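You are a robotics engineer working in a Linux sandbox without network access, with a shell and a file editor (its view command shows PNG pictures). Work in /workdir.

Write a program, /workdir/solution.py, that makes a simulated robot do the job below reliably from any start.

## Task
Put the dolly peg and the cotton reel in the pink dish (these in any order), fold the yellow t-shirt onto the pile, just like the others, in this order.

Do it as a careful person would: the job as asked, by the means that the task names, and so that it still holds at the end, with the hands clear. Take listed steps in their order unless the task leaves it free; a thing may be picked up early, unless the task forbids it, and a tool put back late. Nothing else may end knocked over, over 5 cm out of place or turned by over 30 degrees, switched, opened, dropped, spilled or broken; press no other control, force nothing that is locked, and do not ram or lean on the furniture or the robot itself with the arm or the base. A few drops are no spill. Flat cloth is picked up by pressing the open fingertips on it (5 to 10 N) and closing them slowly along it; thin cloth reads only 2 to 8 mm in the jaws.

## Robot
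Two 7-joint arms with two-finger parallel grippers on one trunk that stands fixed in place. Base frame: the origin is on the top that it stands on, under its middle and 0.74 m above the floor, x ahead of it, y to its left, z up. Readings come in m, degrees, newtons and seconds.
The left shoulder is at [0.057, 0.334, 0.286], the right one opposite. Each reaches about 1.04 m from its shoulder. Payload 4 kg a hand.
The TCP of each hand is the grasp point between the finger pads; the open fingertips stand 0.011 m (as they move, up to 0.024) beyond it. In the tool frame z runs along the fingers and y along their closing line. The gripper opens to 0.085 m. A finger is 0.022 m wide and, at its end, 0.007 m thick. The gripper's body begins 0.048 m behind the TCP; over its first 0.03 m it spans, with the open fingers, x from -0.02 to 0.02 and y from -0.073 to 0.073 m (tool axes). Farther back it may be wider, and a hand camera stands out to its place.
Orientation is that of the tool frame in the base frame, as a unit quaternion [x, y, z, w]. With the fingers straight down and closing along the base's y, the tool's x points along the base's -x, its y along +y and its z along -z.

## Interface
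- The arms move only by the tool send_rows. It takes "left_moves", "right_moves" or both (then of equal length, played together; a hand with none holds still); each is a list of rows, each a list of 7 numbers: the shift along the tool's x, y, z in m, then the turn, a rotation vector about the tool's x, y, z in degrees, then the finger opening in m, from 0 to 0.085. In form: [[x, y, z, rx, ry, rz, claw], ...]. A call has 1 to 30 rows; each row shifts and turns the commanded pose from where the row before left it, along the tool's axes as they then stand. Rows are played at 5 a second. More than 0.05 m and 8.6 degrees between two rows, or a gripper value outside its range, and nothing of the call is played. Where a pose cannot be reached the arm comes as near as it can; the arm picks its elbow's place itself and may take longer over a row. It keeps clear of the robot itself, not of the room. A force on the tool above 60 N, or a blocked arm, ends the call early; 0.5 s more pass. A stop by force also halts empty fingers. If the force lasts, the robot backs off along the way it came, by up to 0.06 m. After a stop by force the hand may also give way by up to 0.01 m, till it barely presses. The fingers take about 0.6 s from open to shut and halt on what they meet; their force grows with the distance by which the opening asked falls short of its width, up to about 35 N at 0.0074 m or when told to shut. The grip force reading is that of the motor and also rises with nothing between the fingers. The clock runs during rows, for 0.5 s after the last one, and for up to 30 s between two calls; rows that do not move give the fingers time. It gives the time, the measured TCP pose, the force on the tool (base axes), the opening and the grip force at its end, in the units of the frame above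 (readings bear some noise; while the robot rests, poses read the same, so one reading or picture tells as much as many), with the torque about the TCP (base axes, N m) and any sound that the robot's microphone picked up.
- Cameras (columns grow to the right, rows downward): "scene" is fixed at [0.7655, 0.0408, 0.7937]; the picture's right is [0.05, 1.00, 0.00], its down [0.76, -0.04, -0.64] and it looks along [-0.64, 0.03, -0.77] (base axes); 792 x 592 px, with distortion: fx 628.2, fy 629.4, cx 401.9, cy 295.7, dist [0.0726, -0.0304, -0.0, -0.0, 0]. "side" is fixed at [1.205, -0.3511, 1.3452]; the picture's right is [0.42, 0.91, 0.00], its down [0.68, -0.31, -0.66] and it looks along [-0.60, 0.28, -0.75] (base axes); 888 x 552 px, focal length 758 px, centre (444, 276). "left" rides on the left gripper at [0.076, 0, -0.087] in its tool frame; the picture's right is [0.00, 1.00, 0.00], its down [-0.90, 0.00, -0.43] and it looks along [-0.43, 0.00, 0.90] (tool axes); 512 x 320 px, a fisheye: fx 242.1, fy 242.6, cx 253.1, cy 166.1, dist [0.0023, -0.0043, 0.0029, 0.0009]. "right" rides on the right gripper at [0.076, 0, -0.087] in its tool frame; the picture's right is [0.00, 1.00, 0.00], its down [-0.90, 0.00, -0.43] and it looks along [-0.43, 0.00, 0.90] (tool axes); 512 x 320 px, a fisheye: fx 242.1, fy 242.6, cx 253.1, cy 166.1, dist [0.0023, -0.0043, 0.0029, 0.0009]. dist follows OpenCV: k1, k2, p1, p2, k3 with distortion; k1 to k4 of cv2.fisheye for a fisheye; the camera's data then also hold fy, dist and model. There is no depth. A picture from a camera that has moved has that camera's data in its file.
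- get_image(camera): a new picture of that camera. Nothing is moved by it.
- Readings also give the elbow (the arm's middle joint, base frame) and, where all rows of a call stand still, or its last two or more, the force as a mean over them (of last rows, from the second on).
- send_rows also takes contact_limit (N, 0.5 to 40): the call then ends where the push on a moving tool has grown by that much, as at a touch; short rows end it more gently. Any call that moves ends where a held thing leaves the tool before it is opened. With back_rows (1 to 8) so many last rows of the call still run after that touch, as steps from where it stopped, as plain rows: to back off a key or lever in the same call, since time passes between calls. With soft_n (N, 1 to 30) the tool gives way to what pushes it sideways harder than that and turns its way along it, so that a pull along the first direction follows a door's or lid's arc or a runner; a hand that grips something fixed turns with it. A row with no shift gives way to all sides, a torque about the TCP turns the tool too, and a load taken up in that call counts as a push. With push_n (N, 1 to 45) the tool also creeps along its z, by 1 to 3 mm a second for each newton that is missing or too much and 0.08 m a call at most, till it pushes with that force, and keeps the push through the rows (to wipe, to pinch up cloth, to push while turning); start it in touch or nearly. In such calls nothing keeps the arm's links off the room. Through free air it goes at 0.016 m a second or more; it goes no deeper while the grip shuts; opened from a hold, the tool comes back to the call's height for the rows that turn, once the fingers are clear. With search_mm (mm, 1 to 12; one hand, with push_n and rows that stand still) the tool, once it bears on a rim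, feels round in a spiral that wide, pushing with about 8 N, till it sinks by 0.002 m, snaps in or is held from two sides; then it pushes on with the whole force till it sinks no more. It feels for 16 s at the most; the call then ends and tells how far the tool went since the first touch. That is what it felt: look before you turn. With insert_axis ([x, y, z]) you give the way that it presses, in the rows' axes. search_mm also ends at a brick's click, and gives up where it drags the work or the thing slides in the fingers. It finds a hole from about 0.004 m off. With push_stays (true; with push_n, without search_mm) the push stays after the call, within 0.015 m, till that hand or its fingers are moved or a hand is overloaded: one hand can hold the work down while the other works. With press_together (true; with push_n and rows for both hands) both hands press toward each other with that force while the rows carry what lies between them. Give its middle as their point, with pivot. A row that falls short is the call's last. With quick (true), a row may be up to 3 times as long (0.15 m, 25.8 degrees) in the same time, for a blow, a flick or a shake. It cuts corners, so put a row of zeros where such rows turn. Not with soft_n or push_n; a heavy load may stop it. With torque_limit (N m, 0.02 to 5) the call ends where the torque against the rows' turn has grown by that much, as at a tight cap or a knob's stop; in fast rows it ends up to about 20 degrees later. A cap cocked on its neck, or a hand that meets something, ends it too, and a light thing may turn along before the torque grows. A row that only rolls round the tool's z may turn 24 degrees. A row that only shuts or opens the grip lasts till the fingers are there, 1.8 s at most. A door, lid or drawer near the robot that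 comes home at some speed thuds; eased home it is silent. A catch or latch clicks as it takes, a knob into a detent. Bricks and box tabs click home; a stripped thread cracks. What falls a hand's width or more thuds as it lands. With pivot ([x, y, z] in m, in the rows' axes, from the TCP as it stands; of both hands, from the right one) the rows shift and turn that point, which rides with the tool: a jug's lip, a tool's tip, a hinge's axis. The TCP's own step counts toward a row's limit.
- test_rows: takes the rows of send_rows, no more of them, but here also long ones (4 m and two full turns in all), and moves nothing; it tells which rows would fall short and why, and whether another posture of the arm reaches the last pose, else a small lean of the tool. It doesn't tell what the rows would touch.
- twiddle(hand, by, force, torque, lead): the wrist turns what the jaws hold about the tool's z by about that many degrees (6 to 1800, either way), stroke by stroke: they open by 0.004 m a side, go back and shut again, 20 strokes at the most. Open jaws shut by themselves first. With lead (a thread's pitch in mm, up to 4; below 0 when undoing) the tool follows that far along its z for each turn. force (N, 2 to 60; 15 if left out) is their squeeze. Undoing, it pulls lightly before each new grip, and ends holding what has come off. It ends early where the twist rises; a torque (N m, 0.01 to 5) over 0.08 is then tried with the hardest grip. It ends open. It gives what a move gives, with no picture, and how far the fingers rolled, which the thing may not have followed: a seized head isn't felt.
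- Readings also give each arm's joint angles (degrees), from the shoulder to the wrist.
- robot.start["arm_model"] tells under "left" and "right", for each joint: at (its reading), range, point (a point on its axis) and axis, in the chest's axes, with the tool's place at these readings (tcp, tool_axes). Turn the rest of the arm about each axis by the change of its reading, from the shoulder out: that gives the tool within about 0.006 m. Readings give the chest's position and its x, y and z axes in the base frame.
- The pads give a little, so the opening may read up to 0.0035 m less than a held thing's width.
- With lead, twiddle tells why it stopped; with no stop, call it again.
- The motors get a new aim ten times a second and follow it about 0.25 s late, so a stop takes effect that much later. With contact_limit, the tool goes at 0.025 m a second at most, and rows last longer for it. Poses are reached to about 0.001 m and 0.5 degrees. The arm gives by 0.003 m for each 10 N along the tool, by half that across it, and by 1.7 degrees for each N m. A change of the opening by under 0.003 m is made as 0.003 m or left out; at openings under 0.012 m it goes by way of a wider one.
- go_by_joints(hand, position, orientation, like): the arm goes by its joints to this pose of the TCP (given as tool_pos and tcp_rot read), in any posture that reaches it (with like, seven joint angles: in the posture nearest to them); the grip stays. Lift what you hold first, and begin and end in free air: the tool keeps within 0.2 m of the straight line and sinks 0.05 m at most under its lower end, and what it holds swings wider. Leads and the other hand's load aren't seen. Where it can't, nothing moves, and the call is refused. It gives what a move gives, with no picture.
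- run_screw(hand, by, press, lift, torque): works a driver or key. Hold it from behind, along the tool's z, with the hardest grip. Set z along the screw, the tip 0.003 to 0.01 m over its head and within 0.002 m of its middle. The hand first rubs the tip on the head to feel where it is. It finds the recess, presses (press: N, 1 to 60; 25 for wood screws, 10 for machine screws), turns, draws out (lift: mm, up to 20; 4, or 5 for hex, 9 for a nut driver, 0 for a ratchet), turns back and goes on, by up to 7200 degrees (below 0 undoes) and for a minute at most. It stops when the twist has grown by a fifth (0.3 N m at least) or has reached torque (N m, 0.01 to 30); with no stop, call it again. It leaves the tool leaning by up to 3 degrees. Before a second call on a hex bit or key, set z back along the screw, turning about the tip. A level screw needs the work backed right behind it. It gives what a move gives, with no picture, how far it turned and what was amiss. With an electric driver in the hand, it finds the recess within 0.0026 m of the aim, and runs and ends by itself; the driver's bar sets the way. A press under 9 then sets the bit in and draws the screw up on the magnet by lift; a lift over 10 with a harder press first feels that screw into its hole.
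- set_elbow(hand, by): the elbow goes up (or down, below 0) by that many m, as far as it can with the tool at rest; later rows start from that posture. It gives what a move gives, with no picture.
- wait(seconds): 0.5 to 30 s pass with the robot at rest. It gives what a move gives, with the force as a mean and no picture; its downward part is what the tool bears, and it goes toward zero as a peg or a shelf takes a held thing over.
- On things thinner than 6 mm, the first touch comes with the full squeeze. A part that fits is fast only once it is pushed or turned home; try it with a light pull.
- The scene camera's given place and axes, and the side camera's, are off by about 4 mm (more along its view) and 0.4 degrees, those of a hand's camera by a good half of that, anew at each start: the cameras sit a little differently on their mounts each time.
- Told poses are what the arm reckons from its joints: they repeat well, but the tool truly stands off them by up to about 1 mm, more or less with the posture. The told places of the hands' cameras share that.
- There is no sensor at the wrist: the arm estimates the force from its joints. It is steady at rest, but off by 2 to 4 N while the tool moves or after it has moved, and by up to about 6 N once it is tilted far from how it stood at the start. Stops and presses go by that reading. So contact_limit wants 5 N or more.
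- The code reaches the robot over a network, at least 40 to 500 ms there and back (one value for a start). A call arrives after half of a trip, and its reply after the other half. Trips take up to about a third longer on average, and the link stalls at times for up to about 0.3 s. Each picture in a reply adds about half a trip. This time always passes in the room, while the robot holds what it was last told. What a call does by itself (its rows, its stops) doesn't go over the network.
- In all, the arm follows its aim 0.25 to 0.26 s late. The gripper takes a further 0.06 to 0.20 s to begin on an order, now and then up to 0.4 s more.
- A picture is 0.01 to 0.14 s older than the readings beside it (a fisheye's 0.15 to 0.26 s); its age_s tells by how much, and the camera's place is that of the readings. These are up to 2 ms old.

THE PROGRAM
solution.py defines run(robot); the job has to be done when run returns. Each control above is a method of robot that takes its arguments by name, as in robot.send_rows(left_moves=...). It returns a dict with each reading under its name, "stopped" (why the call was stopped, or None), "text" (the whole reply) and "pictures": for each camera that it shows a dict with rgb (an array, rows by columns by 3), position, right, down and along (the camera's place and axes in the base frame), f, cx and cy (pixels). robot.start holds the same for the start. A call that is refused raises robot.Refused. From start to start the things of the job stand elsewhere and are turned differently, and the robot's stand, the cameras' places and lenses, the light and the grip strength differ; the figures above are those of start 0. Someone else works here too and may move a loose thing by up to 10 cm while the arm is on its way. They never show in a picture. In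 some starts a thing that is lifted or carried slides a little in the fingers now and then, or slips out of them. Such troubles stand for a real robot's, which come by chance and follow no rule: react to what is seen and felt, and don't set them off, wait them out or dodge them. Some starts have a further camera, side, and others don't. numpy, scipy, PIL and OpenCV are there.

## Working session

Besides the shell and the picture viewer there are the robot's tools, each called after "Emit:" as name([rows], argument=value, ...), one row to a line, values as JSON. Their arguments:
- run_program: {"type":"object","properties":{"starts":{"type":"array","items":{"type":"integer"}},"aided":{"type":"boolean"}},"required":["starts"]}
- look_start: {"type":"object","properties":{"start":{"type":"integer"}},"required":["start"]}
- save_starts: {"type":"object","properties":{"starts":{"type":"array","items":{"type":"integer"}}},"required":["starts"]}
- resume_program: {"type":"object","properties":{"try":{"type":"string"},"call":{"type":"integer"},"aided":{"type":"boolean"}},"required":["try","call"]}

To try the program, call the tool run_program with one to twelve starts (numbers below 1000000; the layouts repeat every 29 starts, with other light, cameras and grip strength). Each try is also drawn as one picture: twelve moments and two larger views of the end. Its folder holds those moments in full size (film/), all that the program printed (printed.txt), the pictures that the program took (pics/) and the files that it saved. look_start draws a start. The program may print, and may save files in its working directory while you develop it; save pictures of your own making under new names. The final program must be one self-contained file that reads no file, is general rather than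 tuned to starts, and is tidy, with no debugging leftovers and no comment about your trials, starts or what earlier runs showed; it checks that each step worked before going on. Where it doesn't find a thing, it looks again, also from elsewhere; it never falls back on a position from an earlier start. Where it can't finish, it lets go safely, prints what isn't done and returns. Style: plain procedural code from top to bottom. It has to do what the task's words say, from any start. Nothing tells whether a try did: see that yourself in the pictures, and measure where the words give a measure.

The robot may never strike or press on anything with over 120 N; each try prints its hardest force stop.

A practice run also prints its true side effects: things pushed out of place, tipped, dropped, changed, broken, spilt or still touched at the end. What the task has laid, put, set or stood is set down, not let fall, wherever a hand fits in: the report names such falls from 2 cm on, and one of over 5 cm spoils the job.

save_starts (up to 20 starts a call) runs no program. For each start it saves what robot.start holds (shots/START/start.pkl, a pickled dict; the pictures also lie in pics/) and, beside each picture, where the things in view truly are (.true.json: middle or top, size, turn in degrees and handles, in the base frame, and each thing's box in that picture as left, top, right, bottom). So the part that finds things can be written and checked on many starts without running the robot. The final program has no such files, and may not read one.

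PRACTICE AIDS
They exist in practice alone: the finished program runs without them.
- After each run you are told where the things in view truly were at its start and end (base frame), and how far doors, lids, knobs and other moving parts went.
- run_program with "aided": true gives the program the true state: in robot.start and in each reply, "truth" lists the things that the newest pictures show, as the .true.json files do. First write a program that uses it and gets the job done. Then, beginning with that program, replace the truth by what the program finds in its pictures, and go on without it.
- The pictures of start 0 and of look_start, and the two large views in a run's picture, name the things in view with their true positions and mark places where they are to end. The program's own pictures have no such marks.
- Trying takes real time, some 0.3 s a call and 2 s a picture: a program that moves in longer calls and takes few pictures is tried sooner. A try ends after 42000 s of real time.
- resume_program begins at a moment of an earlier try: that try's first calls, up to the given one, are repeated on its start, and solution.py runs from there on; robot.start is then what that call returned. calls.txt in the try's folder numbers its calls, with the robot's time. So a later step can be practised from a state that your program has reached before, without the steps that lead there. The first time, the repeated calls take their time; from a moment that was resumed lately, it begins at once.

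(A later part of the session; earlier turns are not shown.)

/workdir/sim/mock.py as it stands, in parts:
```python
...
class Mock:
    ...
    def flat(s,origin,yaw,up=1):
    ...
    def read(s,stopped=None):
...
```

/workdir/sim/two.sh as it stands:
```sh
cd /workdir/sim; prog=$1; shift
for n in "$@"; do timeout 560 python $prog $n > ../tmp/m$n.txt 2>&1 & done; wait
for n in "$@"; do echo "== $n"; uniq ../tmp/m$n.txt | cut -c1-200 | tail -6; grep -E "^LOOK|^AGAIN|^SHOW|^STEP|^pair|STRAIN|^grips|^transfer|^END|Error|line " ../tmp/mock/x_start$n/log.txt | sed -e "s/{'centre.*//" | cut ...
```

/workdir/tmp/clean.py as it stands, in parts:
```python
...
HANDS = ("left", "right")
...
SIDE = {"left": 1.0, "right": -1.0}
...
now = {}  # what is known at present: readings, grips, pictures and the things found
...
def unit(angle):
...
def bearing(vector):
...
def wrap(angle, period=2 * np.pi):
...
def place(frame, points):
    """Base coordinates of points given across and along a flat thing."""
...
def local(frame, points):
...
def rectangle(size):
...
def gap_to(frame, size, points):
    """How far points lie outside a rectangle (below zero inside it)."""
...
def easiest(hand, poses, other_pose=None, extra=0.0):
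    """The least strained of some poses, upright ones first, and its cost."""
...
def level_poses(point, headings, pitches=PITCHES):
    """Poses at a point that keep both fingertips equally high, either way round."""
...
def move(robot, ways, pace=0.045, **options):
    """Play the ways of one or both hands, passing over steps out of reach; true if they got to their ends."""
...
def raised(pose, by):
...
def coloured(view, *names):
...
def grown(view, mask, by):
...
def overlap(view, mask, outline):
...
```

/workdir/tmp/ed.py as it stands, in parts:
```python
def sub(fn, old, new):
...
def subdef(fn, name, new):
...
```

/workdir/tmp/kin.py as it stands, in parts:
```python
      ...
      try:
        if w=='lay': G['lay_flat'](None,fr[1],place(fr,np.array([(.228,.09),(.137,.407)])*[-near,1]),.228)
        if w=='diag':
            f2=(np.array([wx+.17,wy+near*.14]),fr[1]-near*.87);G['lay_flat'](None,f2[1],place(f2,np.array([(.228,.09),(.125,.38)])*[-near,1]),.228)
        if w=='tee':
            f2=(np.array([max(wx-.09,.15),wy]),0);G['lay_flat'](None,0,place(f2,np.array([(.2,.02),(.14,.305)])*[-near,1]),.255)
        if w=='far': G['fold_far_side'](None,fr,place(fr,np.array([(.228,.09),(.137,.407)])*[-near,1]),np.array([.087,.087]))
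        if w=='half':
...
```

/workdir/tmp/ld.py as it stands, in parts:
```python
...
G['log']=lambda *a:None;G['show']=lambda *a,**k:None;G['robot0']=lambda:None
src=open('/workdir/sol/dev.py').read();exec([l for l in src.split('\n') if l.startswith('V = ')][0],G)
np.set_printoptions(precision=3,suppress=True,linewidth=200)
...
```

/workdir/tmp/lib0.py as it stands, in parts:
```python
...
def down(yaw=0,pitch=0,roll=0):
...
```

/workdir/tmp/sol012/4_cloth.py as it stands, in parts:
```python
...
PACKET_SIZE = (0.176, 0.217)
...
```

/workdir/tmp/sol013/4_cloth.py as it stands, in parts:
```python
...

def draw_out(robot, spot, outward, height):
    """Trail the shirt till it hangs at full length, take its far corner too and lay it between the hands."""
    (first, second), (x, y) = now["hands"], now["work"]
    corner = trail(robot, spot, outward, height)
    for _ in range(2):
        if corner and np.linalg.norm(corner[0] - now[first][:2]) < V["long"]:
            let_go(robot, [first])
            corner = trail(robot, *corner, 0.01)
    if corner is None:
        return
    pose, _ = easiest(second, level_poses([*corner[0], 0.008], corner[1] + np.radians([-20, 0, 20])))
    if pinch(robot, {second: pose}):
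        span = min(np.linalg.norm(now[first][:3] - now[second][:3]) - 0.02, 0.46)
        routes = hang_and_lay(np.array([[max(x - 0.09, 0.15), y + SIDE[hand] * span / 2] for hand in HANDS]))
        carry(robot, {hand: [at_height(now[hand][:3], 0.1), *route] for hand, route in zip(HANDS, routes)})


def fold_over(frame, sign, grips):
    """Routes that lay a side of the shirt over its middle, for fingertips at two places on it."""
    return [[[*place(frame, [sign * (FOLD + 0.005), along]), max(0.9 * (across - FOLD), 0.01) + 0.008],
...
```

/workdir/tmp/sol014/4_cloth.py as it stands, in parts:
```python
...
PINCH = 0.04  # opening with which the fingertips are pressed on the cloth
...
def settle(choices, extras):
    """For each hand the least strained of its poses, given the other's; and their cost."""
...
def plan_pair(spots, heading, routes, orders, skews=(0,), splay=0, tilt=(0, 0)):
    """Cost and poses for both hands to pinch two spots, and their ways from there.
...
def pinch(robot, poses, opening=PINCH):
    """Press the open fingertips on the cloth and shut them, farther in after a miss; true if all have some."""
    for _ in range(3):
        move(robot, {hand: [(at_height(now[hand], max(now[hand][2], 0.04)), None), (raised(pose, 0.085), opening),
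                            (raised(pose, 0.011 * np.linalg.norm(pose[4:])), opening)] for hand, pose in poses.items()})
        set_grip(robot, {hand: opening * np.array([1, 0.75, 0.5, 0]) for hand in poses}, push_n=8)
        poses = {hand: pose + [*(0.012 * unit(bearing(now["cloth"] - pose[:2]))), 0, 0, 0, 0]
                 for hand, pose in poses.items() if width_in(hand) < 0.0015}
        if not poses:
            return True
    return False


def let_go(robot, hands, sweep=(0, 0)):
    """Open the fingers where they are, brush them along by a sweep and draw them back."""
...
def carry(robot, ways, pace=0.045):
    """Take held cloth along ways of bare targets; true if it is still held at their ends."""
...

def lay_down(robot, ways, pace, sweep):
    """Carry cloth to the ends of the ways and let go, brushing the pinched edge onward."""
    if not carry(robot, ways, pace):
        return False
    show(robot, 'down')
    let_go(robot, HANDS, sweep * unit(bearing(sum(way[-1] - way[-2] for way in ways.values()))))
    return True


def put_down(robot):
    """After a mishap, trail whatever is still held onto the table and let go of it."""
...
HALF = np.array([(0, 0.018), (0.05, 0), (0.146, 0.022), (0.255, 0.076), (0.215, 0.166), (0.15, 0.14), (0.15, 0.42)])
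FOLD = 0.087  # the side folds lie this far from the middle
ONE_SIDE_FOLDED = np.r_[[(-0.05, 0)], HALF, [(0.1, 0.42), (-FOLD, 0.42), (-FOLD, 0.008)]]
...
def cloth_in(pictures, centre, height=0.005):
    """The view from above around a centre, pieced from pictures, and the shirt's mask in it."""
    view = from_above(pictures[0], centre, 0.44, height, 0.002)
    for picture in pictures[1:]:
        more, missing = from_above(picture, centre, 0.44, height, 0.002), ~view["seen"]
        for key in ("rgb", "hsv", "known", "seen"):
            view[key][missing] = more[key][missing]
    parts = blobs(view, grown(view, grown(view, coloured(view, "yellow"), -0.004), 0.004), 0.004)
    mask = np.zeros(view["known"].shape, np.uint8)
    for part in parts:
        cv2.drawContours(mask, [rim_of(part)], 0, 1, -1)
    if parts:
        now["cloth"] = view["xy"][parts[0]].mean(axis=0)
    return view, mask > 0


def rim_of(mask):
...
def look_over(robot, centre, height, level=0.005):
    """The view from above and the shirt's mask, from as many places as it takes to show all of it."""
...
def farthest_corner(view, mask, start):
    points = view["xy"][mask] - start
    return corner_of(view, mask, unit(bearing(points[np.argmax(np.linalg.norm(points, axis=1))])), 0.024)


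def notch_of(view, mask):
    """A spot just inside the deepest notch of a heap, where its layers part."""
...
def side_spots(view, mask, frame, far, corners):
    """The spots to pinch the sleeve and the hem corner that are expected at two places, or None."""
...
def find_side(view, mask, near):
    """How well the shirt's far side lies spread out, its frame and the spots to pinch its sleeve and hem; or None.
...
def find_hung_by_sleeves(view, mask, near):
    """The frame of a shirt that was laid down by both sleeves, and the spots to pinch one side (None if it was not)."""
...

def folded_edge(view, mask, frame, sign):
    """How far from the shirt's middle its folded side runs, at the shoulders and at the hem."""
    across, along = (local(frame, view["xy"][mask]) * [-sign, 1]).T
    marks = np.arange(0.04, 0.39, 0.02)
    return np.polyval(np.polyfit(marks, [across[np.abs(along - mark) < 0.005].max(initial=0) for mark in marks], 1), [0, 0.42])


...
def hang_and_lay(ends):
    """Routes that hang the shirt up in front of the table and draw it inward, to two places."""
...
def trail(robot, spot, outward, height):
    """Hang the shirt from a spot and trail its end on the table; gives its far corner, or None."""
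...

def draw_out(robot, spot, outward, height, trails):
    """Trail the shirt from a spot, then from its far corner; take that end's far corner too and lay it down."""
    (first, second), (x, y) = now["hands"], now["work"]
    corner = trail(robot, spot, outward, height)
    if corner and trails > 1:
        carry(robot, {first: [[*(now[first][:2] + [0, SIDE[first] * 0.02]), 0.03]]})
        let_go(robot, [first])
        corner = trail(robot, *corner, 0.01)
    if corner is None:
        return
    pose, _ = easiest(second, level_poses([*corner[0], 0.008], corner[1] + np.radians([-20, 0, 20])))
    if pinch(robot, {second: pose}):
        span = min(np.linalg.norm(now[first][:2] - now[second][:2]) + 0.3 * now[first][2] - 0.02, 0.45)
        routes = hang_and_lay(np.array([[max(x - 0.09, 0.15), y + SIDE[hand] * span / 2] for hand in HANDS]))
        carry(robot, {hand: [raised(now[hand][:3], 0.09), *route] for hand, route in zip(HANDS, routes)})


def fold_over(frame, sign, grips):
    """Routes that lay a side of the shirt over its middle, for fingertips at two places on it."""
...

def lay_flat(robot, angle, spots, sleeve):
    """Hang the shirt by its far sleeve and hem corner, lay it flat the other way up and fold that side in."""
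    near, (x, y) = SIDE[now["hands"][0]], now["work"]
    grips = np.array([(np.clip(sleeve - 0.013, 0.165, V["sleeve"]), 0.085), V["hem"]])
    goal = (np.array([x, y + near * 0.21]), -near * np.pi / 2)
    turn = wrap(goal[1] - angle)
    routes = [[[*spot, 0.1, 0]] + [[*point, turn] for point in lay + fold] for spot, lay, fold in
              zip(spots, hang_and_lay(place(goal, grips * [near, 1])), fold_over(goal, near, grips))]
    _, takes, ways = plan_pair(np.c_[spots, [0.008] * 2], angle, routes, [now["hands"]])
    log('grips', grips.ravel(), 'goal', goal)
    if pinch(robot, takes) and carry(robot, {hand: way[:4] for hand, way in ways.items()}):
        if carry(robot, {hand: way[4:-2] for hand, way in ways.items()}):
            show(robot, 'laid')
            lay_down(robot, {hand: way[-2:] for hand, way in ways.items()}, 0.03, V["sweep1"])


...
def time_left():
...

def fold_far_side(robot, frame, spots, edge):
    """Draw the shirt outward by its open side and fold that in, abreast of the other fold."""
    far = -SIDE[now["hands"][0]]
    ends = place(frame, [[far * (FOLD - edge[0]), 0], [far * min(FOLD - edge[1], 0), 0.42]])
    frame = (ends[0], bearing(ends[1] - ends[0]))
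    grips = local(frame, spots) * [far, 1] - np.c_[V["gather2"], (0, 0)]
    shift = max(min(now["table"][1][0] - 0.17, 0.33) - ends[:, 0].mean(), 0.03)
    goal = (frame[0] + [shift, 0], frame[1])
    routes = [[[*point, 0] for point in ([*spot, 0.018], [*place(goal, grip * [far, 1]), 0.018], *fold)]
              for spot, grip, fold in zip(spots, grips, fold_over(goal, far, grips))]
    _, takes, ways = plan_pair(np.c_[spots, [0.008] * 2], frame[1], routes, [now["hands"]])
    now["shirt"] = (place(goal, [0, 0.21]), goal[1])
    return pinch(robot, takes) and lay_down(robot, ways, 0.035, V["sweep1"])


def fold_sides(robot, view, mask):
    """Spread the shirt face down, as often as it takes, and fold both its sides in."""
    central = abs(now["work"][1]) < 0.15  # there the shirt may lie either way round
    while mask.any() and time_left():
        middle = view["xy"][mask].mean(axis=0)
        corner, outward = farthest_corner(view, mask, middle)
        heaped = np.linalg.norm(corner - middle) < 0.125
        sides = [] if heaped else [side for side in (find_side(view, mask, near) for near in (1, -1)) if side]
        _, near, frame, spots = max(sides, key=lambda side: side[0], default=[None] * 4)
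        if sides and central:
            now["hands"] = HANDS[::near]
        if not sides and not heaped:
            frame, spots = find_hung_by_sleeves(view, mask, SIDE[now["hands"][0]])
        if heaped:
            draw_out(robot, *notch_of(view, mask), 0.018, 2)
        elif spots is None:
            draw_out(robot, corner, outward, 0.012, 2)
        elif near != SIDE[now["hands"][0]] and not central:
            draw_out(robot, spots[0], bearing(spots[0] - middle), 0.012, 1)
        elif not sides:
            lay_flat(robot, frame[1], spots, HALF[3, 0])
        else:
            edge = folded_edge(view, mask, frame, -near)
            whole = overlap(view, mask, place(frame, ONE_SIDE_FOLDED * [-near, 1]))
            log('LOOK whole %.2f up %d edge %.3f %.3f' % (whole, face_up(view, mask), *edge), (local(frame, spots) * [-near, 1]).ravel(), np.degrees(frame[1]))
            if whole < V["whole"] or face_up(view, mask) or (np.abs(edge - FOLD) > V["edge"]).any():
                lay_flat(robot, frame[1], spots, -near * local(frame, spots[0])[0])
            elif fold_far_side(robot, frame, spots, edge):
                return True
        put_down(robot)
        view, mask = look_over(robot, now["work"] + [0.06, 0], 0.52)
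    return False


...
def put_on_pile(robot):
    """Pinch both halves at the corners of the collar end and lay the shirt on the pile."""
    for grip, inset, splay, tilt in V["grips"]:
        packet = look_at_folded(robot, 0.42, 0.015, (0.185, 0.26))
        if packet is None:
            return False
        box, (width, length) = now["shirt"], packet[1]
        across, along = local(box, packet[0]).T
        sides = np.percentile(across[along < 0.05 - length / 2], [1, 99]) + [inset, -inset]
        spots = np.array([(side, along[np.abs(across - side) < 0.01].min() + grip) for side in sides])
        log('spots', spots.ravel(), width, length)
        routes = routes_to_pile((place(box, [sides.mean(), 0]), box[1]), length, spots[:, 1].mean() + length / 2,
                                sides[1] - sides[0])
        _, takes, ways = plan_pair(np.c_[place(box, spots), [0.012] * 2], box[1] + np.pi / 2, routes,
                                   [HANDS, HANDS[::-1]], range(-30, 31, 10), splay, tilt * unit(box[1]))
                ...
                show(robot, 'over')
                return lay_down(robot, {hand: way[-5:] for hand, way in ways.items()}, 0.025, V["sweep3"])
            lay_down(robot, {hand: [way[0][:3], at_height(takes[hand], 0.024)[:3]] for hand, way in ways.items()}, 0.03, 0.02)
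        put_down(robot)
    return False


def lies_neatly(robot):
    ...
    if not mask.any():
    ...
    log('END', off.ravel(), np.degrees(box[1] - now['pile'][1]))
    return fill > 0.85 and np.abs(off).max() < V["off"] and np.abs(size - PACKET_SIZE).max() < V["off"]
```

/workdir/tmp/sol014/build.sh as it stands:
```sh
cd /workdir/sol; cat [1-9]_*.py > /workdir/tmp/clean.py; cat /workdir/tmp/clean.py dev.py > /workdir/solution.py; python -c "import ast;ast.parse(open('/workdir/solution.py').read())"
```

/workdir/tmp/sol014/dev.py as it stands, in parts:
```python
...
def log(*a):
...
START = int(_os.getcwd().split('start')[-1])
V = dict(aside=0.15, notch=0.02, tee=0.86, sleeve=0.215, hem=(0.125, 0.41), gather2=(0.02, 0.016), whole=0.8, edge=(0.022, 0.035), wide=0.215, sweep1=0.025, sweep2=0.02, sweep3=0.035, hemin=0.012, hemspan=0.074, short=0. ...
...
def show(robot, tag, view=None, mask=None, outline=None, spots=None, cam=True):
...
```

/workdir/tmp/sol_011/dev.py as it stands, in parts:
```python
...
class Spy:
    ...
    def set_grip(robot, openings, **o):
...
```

```bash
cd /workdir/tmp; cat > e15.py <<'EOF'
from ed import *
F='4_cloth.py'
sub(F,'''        set_grip(robot, {hand: opening * np.array([1, 0.75, 0.5, 0]) for hand in poses}, push_n=8)
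''','''        steps, force = pinch_pattern(opening)
        set_grip(robot, {hand: opening * np.array(steps) for hand in poses}, push_n=force)
''')
subdef(F,'lay_down','''
def lay_down(robot, ways, pace, sweep, tilt=0.0):
    """Carry cloth to the ends of the ways and let go, tilting and brushing the pinched edge onward."""
    onward = unit(bearing(sum(way[-1] - way[-2] for way in ways.values())))
    if not carry(robot, ways, pace):
        return False
    if tilt:
        tilts = np.arange(-0.8, 1, 0.1)
        choices = {hand: now[hand] - np.outer(tilts + now[hand][4:] @ onward, np.r_[0, 0, 0, 0, onward]) for hand in HANDS}
        poses, _ = settle(choices, 2 * (tilts - tilt) ** 2 - 0.6 * tilts ** 2)
        log('tilt', [(now[h][4:] @ -onward, poses[h][4:] @ -onward) for h in HANDS])
        move(robot, {hand: [(pose, None)] for hand, pose in poses.items()})
    show(robot, 'down')
    let_go(robot, HANDS, sweep * onward)
    return True
''')
sub(F,'''    for part in parts:
        cv2.drawContours(mask, [rim_of(part)], 0, 1, -1)
''','''    for part in parts:
        printed = coloured(view, "blue") & (cv2.fillConvexPoly(0 * mask, cv2.convexHull(rim_of(part)), 1) > 0)
        part |= grown(view, grown(view, part | printed, 0.004), -0.004) & grown(view, printed, 0.008)
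        cv2.drawContours(mask, [rim_of(part)], 0, 1, -1)
''')
sub(F,'''axis=1))])), 0.024)''','''axis=1))])), 0.019)''')
subdef(F,'folded_edge','''
def by_shoulder(view, mask, frame, tip):
    """A spot on the upper edge of a sleeve, a little way in from the spot at its tip."""
    points = view["xy"][grown(view, mask, -0.014)]
    ring = points[np.abs(np.linalg.norm(points - tip, axis=1) - 0.037) < 0.003]
    return ring[np.argmin(local(frame, ring)[:, 1])] if len(ring) else tip


def find_laid(view, mask, near):
    """The frame of a shirt, as told by its folded side, and the length of that side."""
    far, points = np.array([-near, 1]), view["xy"][mask]
    frame = (points.mean(axis=0), -near * np.pi / 2)
    for _ in range(2):
        across, along = (local(frame, points) * far).T
        ends = np.percentile(along[across <= np.percentile(across, 25)], [0.5, 99.5])
        marks = np.linspace(ends[0] + 0.04, ends[1] - 0.04, 16)
        edge = np.polyfit(marks, [across[np.abs(along - mark) < 0.004].min(initial=1) for mark in marks], 1)
        collar, hem = place(frame, np.c_[np.polyval(edge, ends) + FOLD, ends] * far)
        frame = (collar, bearing(hem - collar))
    return frame, ends[1] - ends[0]
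''')
subdef(F,'face_up','''
def print_shows(view, mask, frame, size):
    """Whether some of the print on the shirt's chest shows within a rectangle."""
    red, _, blue = np.moveaxis(view["rgb"], -1, 0)
    log('print', (mask & view["known"] & (blue > 0.7 * red) & (gap_to(frame, size, view["xy"]) < 0)).sum())
    return (mask & view["known"] & (blue > 0.7 * red) & (gap_to(frame, size, view["xy"]) < 0)).sum() > 8
''')
subdef(F,'draw_out','''
def draw_out(robot, spot, outward, height):
    """Trail the shirt from one far corner after another till it lies long; take both its ends and lay it down."""
    (first, second), (x, y) = now["hands"], now["work"]
    for wanted in (0.3, 0.28, 0.26, 0):
        corner = trail(robot, spot, outward, height)
        if corner is None:
            return
        (spot, outward), height = corner, 0.01
        if np.linalg.norm(spot - now[first][:2]) > wanted:
            break
        carry(robot, {first: [[x + 0.08, y + SIDE[first] * 0.2, 0.03]]})
        let_go(robot, [first])
    pose, _ = easiest(second, level_poses([*spot, 0.008], outward + np.radians([-20, 0, 20])))
    if pinch(robot, {second: pose}):
        span = min(np.linalg.norm(now[first][:2] - now[second][:2]) + 0.3 * now[first][2] - 0.02, 0.45)
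        routes = hang_and_lay(np.array([[max(x - 0.09, 0.15), y + SIDE[hand] * span / 2] for hand in HANDS]))
        carry(robot, {hand: [raised(now[hand][:3], 0.09), *route] for hand, route in zip(HANDS, routes)})
''')
subdef(F,'lay_flat','''
def lay_flat(robot, view, mask, frame, spots):
    """Hang the shirt by a sleeve and a hem corner, lay it flat the other way up and fold that side in."""
    near, (x, y) = SIDE[now["hands"][0]], now["work"]
    grips = np.array([V["sleeve"], V["hem"]])
    if V["shoulder"]: spots, grips[0] = [by_shoulder(view, mask, frame, spots[0]), spots[1]], V["shoulder"]
    goal = (np.array([x, y + near * 0.21]), -near * np.pi / 2)
    turn = wrap(goal[1] - frame[1])
    routes = [[[*spot, 0.1, 0]] + [[*point, turn] for point in lay + fold] for spot, lay, fold in
              zip(spots, hang_and_lay(place(goal, grips * [near, 1])), fold_over(goal, near, grips))]
    _, takes, ways = plan_pair(np.c_[spots, [0.008] * 2], frame[1], routes, [now["hands"]])
    log('grips', grips.ravel(), 'goal', goal, 'spots', np.ravel(spots))
    if pinch(robot, takes) and carry(robot, {hand: way[:4] for hand, way in ways.items()}):
        if carry(robot, {hand: way[4:-2] for hand, way in ways.items()}):
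            show(robot, 'laid')
            return lay_down(robot, {hand: way[-2:] for hand, way in ways.items()}, 0.03, V["sweep1"])
    return False


def spread(robot, view, mask):
    """Take the next step that brings a crumpled shirt nearer to lying flat; true if that was to lay it flat."""
    central = abs(now["work"][1]) < 0.15  # there the shirt may lie either way round
    near, middle = SIDE[now["hands"][0]], view["xy"][mask].mean(axis=0)
    corner, outward = farthest_corner(view, mask, middle)
    if np.linalg.norm(corner - middle) < 0.13:
        draw_out(robot, *notch_of(view, mask), 0.018)
        return False
    sides = [side for side in (find_side(view, mask, way) for way in (1, -1)) if side]
    if sides:
        _, way, frame, spots = max(sides, key=lambda side: side[0])
        if central:
            now["hands"] = HANDS[::way]
        elif way != near:
            corner, outward, spots = spots[0], bearing(spots[0] - middle), None
    else:
        frame, spots = find_hung_by_sleeves(view, mask, near if central else -near)
    if spots is None:
        draw_out(robot, corner, outward, 0.012)
        return False
    return lay_flat(robot, view, mask, frame, spots)
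''')
subdef(F,'fold_far_side','''
def fold_far_side(robot, frame, spots, excess):
    """Draw the shirt outward by its open side and fold that in, abreast of the other fold."""
    far = -SIDE[now["hands"][0]]
    grips = np.array([(V["far"][0] + excess / 2, 0.085), (V["far"][1], 0.404)])
    shift = max(min(now["table"][1][0] - 0.17, 0.33) - place(frame, [0, 0.21])[0], 0.03)
    goal = (frame[0] + [shift, 0], frame[1])
    routes = [[[*point, 0] for point in ([*spot, 0.018], [*place(goal, grip * [far, 1]), 0.018], *fold)]
              for spot, grip, fold in zip(spots, grips, fold_over(goal, far, grips))]
    _, takes, ways = plan_pair(np.c_[spots, [0.008] * 2], frame[1], routes, [now["hands"]])
    now["shirt"] = (place(goal, [0, 0.21]), goal[1])
    return pinch(robot, takes) and lay_down(robot, ways, 0.035, V["sweep1"])
''')
subdef(F,'fold_sides','''
def fold_sides(robot, view, mask):
    """Spread the shirt face down, as often as it takes, and fold both its sides in."""
    laid, wanted = False, V["whole"]
    while mask.any() and time_left():
        near, spots = SIDE[now["hands"][0]], None
        if laid:
            wanted -= 0.015
            frame, length = find_laid(view, mask, near)
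            fit = overlap(view, mask, place(frame, ONE_SIDE_FOLDED * [-near, 1]))
            spots = side_spots(view, mask, frame, np.array([-near, 1]), HALF[[3, 6]]) if fit > 0.66 else None
            show(robot, 'near %.2f %.3f' % (fit, length), view, mask, place(frame, ONE_SIDE_FOLDED * [-near, 1]), spots)
        if spots is None:
            laid = spread(robot, view, mask)
        else:
            excess = np.linalg.norm(spots[0] - frame[0]) - 0.245
            face_up = print_shows(view, mask, (place(frame, [0, 0.18]), frame[1]), (0.15, 0.16))
            log('LOOK whole %.2f/%.2f up %d L %.3f excess %.3f' % (fit, wanted, face_up, length, excess), (local(frame, spots) * [-near, 1]).ravel(), np.degrees(frame[1]))
            if face_up or fit < wanted or length < 0.39 or abs(excess) > 0.023:
                laid = lay_flat(robot, view, mask, frame, spots)
            elif fold_far_side(robot, frame, spots, excess):
                return True
            else:
                laid = False
        put_down(robot)
        view, mask = look_over(robot, now["work"] + [0.06, 0], 0.52)
    return False
''')
sub(F,'(0.185, 0.26))','(0.175, 0.26))')
sub(F,'''                return lay_down(robot, {hand: way[-5:] for hand, way in ways.items()}, 0.025, V["sweep3"])
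''','''                cross = unit(now["pile"][1] + np.pi / 2)
                shift = np.r_[0.01 * sum(now[hand][4:] @ cross for hand in HANDS) * cross, 0, 0]
                log('shift', shift)
                return lay_down(robot, {hand: way[-5:] + shift for hand, way in ways.items()}, 0.025, V["sweep3"], V["tilt"])
''')
sub(F,'''    return fill > 0.85 and np.abs(off).max() < V["off"] and np.abs(size - PACKET_SIZE).max() < V["off"]''',
'''    off = max(np.abs(off).max(), np.abs(size - PACKET_SIZE).max())
    return print_shows(view, mask, box, size - 0.03) and fill > 0.85 and off < V["off"]''')
s=open('/workdir/sol/dev.py').read()
L=s.split('\n')
i=[k for k,l in enumerate(L) if l.startswith('V = ')][0]
L[i]="V = dict(aside=0.15, notch=0.02, tee=0.83, sleeve=(0.204, 0.085), shoulder=None, hem=(0.115, 0.41), far=(0.211, 0.118), whole=0.84, wide=0.215, sweep1=0.025, sweep2=0.02, sweep3=0.035, tilt=0.5, hemin=0.017, hemspan=0.069, short=0.045, grips=((0.027, 0.02, 27, 0.18), (0.022, 0.017, 35, 0.22), (0.024, 0.02, 10, 0.12)), open=0.062, left=0.15, back=0.0, endz=0.02, off=0.025, pinches=[((1, .75, .5, 0), 8)])"
L.insert(i+2,'''_pinches = [START]
def pinch_pattern(opening):
    if opening != PINCH: return (1, .75, .5, 0), 8
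    _pinches[0] += 1; p = V['pinches'][_pinches[0] % len(V['pinches'])]; log('PINCH', p); return p''')
open('/workdir/sol/dev.py','w').write('\n'.join(L))
EOF
python e15.py; cat > ../sol/variants.py <<'EOF'
V.update(limit=10500, pinches=[((1, .75, .5, 0), 8), ((1, 0), 8), ((1, .5, 0), 5.5), ((1, .75, .5, .25, 0), 8)])
if START in (12, 17, 26, 13, 15, 10): V.update(shoulder=(0.171, 0.065))
if START in (9, 17, 8): V.update(tilt=0.0)
if START in (14, 26, 0, 15, 10): V.update(tilt=0.8)
if START in (12, 14, 17, 0, 4, 10): V.update(sweep3=0.045)
else: V.update(sweep3=0.03)
EOF
sh ../sol/build.sh
python - <<'EOF'
s=open('/workdir/tmp/kin.py').read()
s=s.replace("""G['lay_flat'](None,fr[1],place(fr,np.array([(.228,.09),(.137,.407)])*[-near,1]),.228)""","""G['lay_flat'](None,None,None,fr,place(fr,np.array([(.228,.09),(.137,.407)])*[-near,1]))""")
s=s.replace("""G['lay_flat'](None,f2[1],place(f2,np.array([(.228,.09),(.125,.38)])*[-near,1]),.228)""","""G['lay_flat'](None,None,None,f2,place(f2,np.array([(.228,.09),(.125,.38)])*[-near,1]))""")
s=s.replace("""G['lay_flat'](None,0,place(f2,np.array([(.2,.02),(.14,.305)])*[-near,1]),.255)""","""G['lay_flat'](None,None,None,f2,place(f2,np.array([(.2,.02),(.14,.305)])*[-near*(-1 if os.environ.get('IN') else 1),1]))""")
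s=s.replace("np.array([.087,.087]))","0)")
open('/workdir/tmp/kin.py','w').write(s)
EOF
python kin.py tee 2,4,8,10,11,15,16,25; IN=1 python kin.py tee 2,4,8,10,11,15,16,25;  python kin.py lay,far 0,2,10,13,3
```

```text
2 (0.297, 0.005, 31.5) [ 0.25  -0.376] tee 117.5 L57.1 R1.1 @0/30 take l(   0| 52   0) r(-180| 44   0) end l(  90| -9  -8) r( -90| -0   5) 1.3s
4 (0.238, -0.032, 16.5) [ 0.25  -0.397] tee 145.5 L72.1 R0.2 @0/30 take l(   0| 52   0) r(-180| 40   0) end l(  90| -9 -11) r( -90| -2   2) 1.2s
8 (0.21, 0.071, -16.5) [ 0.25 -0.36] tee 99.7 L46.9 R2.4 @0/30 take l(   0| 52   0) r(-180| 44   0) end l(  90| -8  -8) r( -90| -2   5) 1.2s
10 (0.218, -0.049, 178.5) [0.27 0.36] tee 108.3 L5.3 R48.3 @0/26 take l( 180| 40  -0) r(   0| 52   0) end l(  90| -0  -5) r( -90| -9   6) 1.0s
11 (0.233, 0.042, 195) [0.27  0.405] tee 161.8 L0.2 R80.2 @0/26 take l( 180| 40  -0) r(   0| 52   0) end l(  90| -2  -2) r( -90| -8   9) 0.8s
15 (0.23, 0.11, 22) [ 0.25 -0.36] tee 99.7 L46.9 R2.4 @0/30 take l(   0| 52   0) r(-180| 44   0) end l(  90| -8  -8) r( -90| -2   5) 1.1s
16 (0.24, -0.02, 13) [ 0.25 -0.38] tee 122.8 L60.0 R0.9 @0/30 take l(   0| 52   0) r(-180| 44   0) end l(  90| -9  -9) r( -90| -2   5) 1.1s
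2 (0.297, 0.005, 31.5) [ 0.25  -0.376] tee 2.2 L0.1 R0.9 @0/31 take l(  -0|  0   0) r(   0|-16   0) end l(  90|-10  -8) r(  90| -1   3) 0.8s
4 (0.238, -0.032, 16.5) [ 0.25  -0.397] tee 7.1 L1.9 R1.6 @0/31 take l(   0|  0   0) r(   0|-20   0) end l(  90|-11  -8) r(  90| -1   1) 1.1s
8 (0.21, 0.071, -16.5) [ 0.25 -0.36] tee 0.6 L0.0 R0.2 @0/31 take l(  -0| -4   0) r(   0|-16   0) end l(  90| -8  -8) r(  90| -5   2) 0.6s
10 (0.218, -0.049, 178.5) [0.27 0.36] tee 1.1 L0.3 R0.3 @0/27 take l(  -0|-16   0) r(   0|  0   0) end l( -90| -0  -2) r( -90| -7   7) 0.6s
11 (0.233, 0.042, 195) [0.27  0.405] tee 11.0 L2.2 R2.6 @0/27 take l(   0|-16  -0) r(   0|  4   0) end l( -90| -1  -2) r( -90|-10   9) 0.9s
15 (0.23, 0.11, 22) [ 0.25 -0.36] tee 0.6 L0.0 R0.2 @0/31 take l(  -0| -4   0) r(   0|-16   0) end l(  90| -8  -8) r(  90| -5   2) 0.7s
16 (0.24, -0.02, 13) [ 0.25 -0.38] tee 4.2 L1.0 R1.0 @0/31 take l(   0|  0   0) r(   0|-20   0) end l(  90|-10  -8) r(  90| -4   0) 1.1s
0 (0.269, 0.537, -1.5) [0.232 0.02 ] lay 0.1 L0.0 R0.0 @24/29 take l(  90|  0   0) r(  90|  0   0) end l(  90| -1   1) r(  90| -8 -14) 0.9s
0 (0.269, 0.537, -1.5) [0.232 0.02 ] far 0.1 L0.0 R0.0 @0/8 take l( -90|  0   0) r(  90|  0   0) end l( -90|  0   0) r(  90|  0   0) 0.1s
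2 (0.297, 0.005, 31.5) [ 0.25  -0.376] lay 0.1 L0.0 R0.0 @11/29 take l( -90|  0  -0) r( -90|  0   0) end l( -90| -2  -1) r( -90| -3   5) 0.8s
2 (0.297, 0.005, 31.5) [ 0.25  -0.376] far 0.1 L0.0 R0.0 @0/8 take l( -90|  0  -0) r( -90|  0   0) end l( -90|  0   0) r( -90| -3   0) 0.1s
10 (0.218, -0.049, 178.5) [0.27 0.36] lay 0.1 L0.0 R0.0 @9/25 take l( -90|  0   0) r(  90|  0   0) end l( -90| -2  -1) r(  90|  0   0) 0.7s
10 (0.218, -0.049, 178.5) [0.27 0.36] far 0.1 L0.0 R0.0 @0/8 take l(  90|  0   0) r(  90|  0   0) end l(  90|  0  -3) r(  90|  0   0) 0.1s
13 (0.311, 0.273, -15) [ 0.25 -0.09] lay 0.2 L0.0 R0.0 @11/29 take l(  90|  0   0) r(  90|  0   0) end l(  90| -4  -2) r(  90|-25 -11) 0.8s
13 (0.311, 0.273, -15) [ 0.25 -0.09] far 0.1 L0.0 R0.0 @0/8 take l( -90|  0   0) r(  90|  0   0) end l( -90|  0   0) r(  90|  0   0) 0.1s
3 (0.143, 0.541, -31.5) [0.21 0.02] lay 0.1 L0.0 R0.0 @24/29 take l(  90|  0   0) r(  90|  0   0) end l(  90| -5   1) r(  90|-13 -14) 0.8s
3 (0.143, 0.541, -31.5) [0.21 0.02] far 0.1 L0.0 R0.0 @7/8 take l( -90|  0   0) r(  90|  0   0) end l( -90| -3   3) r(  90|  0   0) 0.2sTraceback (most recent call last):
  File "/workdir/tmp/kin.py", line 19, in <module>
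    x,y,a=PILES[n];now['table'],now['room']=table(n);now['pile']=(np.array([x,y]),np.radians(a));G['choose_work_place']();now['grip']={h:0 for h in HANDS}
          ~~~~~^^^
KeyError: 25
Traceback (most recent call last):
  File "/workdir/tmp/kin.py", line 19, in <module>
    x,y,a=PILES[n];now['table'],now['room']=table(n);now['pile']=(np.array([x,y]),np.radians(a));G['choose_work_place']();now['grip']={h:0 for h in HANDS}
          ~~~~~^^^
KeyError: 25
```

```bash
cd /workdir; nproc; sh sim/two.sh go2.py 0 2
```

```text
2
== 0
sides True
half False
put False
neat False
sim 59 real 14 calls 24
SHOW side 1 0.86 0.00 0.328 
SHOW side -1 0.50 0.85 0.330 
pair 0.17 left [ 0.459  0.143  0.008 -1.553  0.     0.   ] -> [ 0.262  0.145  0.018 -1.571] right [ 0.365 -0.172  0.008  1.588 -0.     0.   ] -> [ 0.173 -0.18   0.018  1.571]
grips [0.204 0.085 0.115 0.41 ] goal (array([0.232, 0.23 ]), -1.5707963267948966) spots [ 0.459  0.143  0.365 -0.172]
SHOW laid 
SHOW down 
SHOW near 0.97 0.413 
LOOK whole 0.97/0.82 up 0 L 0.413 excess 0.001 [0.231 0.084 0.131 0.398] -91.9793267295215
pair 0.06 left [ 0.459  0.116  0.008 -1.605  0.    -0.   ] -> [ 0.287  0.124  0.018 -1.605] right [ 0.348 -0.195  0.008 -1.605  0.    -0.   ] -> [ 0.369 -0.198  0.018 -1.605]
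SHOW down 
SHOW folded 0.226 0.408 0.88 
== 2
  !! overstretch 0.337 of 0.300
sides True
half False
put False
neat False
sim 98 real 23 calls 35
SHOW side 1 0.52 0.80 0.331 
SHOW side -1 0.82 0.00 0.330 
pair 0.10 right [ 0.462 -0.512  0.008 -1.588  0.    -0.   ] -> [ 0.28  -0.509  0.018 -1.571] left [ 0.383 -0.192  0.008 -1.588  0.    -0.   ] -> [ 0.191 -0.184  0.018 -1.571]
grips [0.204 0.085 0.115 0.41 ] goal (array([ 0.25 , -0.594]), 1.5707963267948966) spots [ 0.462 -0.512  0.383 -0.192]
SHOW laid 
SHOW down 
SHOW near 0.90 0.418 
LOOK whole 0.90/0.82 up 0 L 0.418 excess -0.023 [0.211 0.069 0.126 0.386] 91.24078438980094
pair 0.10 right [ 0.458 -0.501  0.008 -1.549  0.     0.   ] -> [ 0.28  -0.509  0.018 -1.571] left [ 0.367 -0.185  0.008 -1.549  0.     0.   ] -> [ 0.191 -0.184  0.018 -1.571]
grips [0.204 0.085 0.115 0.41 ] goal (array([ 0.25 , -0.594]), 1.5707963267948966) spots [ 0.458 -0.501  0.367 -0.185]
SHOW laid 
SHOW down 
SHOW near 0.96 0.416 
LOOK whole 0.96/0.81 up 1 L 0.416 excess -0.016 [0.215 0.081 0.128 0.399] 91.33918325507913
pair 0.10 right [ 0.462 -0.484  0.008 -1.547  0.     0.   ] -> [ 0.28  -0.509  0.018 -1.571] left [ 0.368 -0.168  0.008 -1.547  0.     0.   ] -> [ 0.191 -0.184  0.018 -1.571]
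grips [0.204 0.085 0.115 0.41 ] goal (array([ 0.25 , -0.594]), 1.5707963267948966) spots [ 0.462 -0.484  0.368 -0.168]
SHOW laid 
SHOW down 
SHOW near 0.92 0.419 
LOOK whole 0.92/0.79 up 0 L 0.419 excess -0.019 [0.214 0.071 0.13  0.389] 91.7987557135044
pair 0.08 right [ 0.461 -0.496  0.008 -1.539  0.     0.   ] -> [ 0.297 -0.49   0.018 -1.539] left [ 0.367 -0.181  0.008 -1.539  0.     0.   ] -> [ 0.37  -0.168  0.018 -1.539]
SHOW down 
SHOW folded 0.290 0.404 0.84 
```

```bash
cd /workdir; sh sim/two.sh go4.py 0 10
```

```text
== 0
  !! overstretch 0.128 of 0.090
  !! overstretch 0.129 of 0.090
  !! overstretch 0.128 of 0.090
  !! overstretch 0.130 of 0.090
put True False
sim 30 real 15 calls 11
SHOW folded 0.172 0.210 0.99 
pair 1.14 right [ 0.336  0.197  0.012 -0.646 -0.554  0.192] -> [ 0.211  0.474  0.062 -1.606] left [ 0.206  0.195  0.012  0.471 -0.478 -0.446] -> [ 0.215  0.604  0.062 -1.606]
SHOW lifted 0 1718 
SHOW over 
SHOW down 
   STRAIN right 1.57 3 / 4 [ 0.17   0.457  0.172 -1.606 -0.08   0.573]
   STRAIN right 1.58 0 / 11 [ 0.17   0.458  0.172 -1.606 -0.08   0.573]
SHOW end 0.182 0.206 0.98 
END [ 0.013  0.019 -0.006 -0.027] -0.6837463378906147
== 10
    slices_having_nans = np.isnan(arr[-1, ...])
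                                  ~~~^^^^^^^^^
IndexError: index -1 is out of bounds for axis 0 with size 0

sim 15 real 5 calls 5
SHOW folded 0.172 0.211 1.00 
pair 38.34 left [ 0.374  0.539  0.012 -0.482  0.102 -0.257] -> [0.276 0.01  0.062 1.536] right [0.244 0.537 0.012 0.984 0.614 0.598] -> [ 0.272 -0.12   0.062  1.536]
   STRAIN left 11.33 12 / 15 [ 0.374  0.539  0.097 -0.482  0.102 -0.257]
   STRAIN right 18.16 12 / 15 [0.244 0.537 0.097 0.984 0.614 0.598]
   STRAIN right 19.78 0 / 3 [ 0.244  0.537 -0.001  0.985  0.613  0.598]
  File "/workdir/solution.py", line 1440, in run
  File "/workdir/sim/go4.py", line 30, in _run
  File "/workdir/solution.py", line 1309, in put_on_pile
  File "/workdir/solution.py", line 317, in take_picture
IndexError: index -1 is out of bounds for axis 0 with size 0
```

```bash
cd /workdir/tmp/mock/x_start2; ls *.png | head -40; python - <<'EOF'
import cv2,glob,numpy as np
fs=sorted(glob.glob('v*_top.png'))[-4:]
cv2.imwrite('/workdir/tmp/o.png',np.hstack([cv2.imread(f) for f in fs]))
EOF
```

```text
film.png
pic001_left.png
pic002_right.png
pic003_left.png
pic004_right.png
pic005_right.png
pic006_left.png
pic007_right.png
pic008_right.png
pic009_scene.png
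pic010_scene.png
pic011_scene.png
pic012_right.png
pic013_scene.png
pic014_scene.png
pic015_scene.png
pic016_right.png
pic017_scene.png
pic018_scene.png
pic019_scene.png
pic020_right.png
pic021_scene.png
pic022_scene.png
pic023_right.png
pic024_scene.png
v01_side_cam.png
v01_side_top.png
v02_side_top.png
v03_laid_cam.png
v04_down_cam.png
v05_near_cam.png
v05_near_top.png
v06_laid_cam.png
v07_down_cam.png
v08_near_cam.png
v08_near_top.png
v09_laid_cam.png
v10_down_cam.png
v11_near_cam.png
v11_near_top.png
```

View /workdir/tmp/o.png

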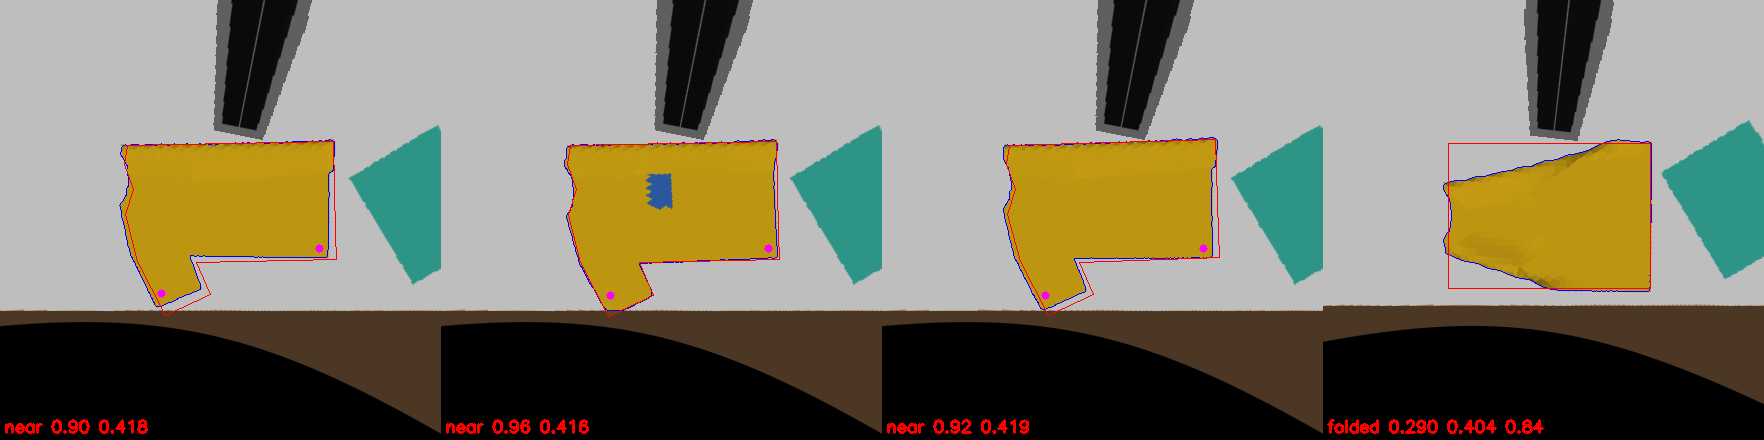

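```bash
cd /workdir; cp -r sol tmp/sol015; cat sol/variants.py
```

```text
V.update(limit=10500, pinches=[((1, .75, .5, 0), 8), ((1, 0), 8), ((1, .5, 0), 5.5), ((1, .75, .5, .25, 0), 8)])
if START in (12, 17, 26, 13, 15, 10): V.update(shoulder=(0.171, 0.065))
if START in (9, 17, 8): V.update(tilt=0.0)
if START in (14, 26, 0, 15, 10): V.update(tilt=0.8)
if START in (12, 14, 17, 0, 4, 10): V.update(sweep3=0.045)
else: V.update(sweep3=0.03)
```

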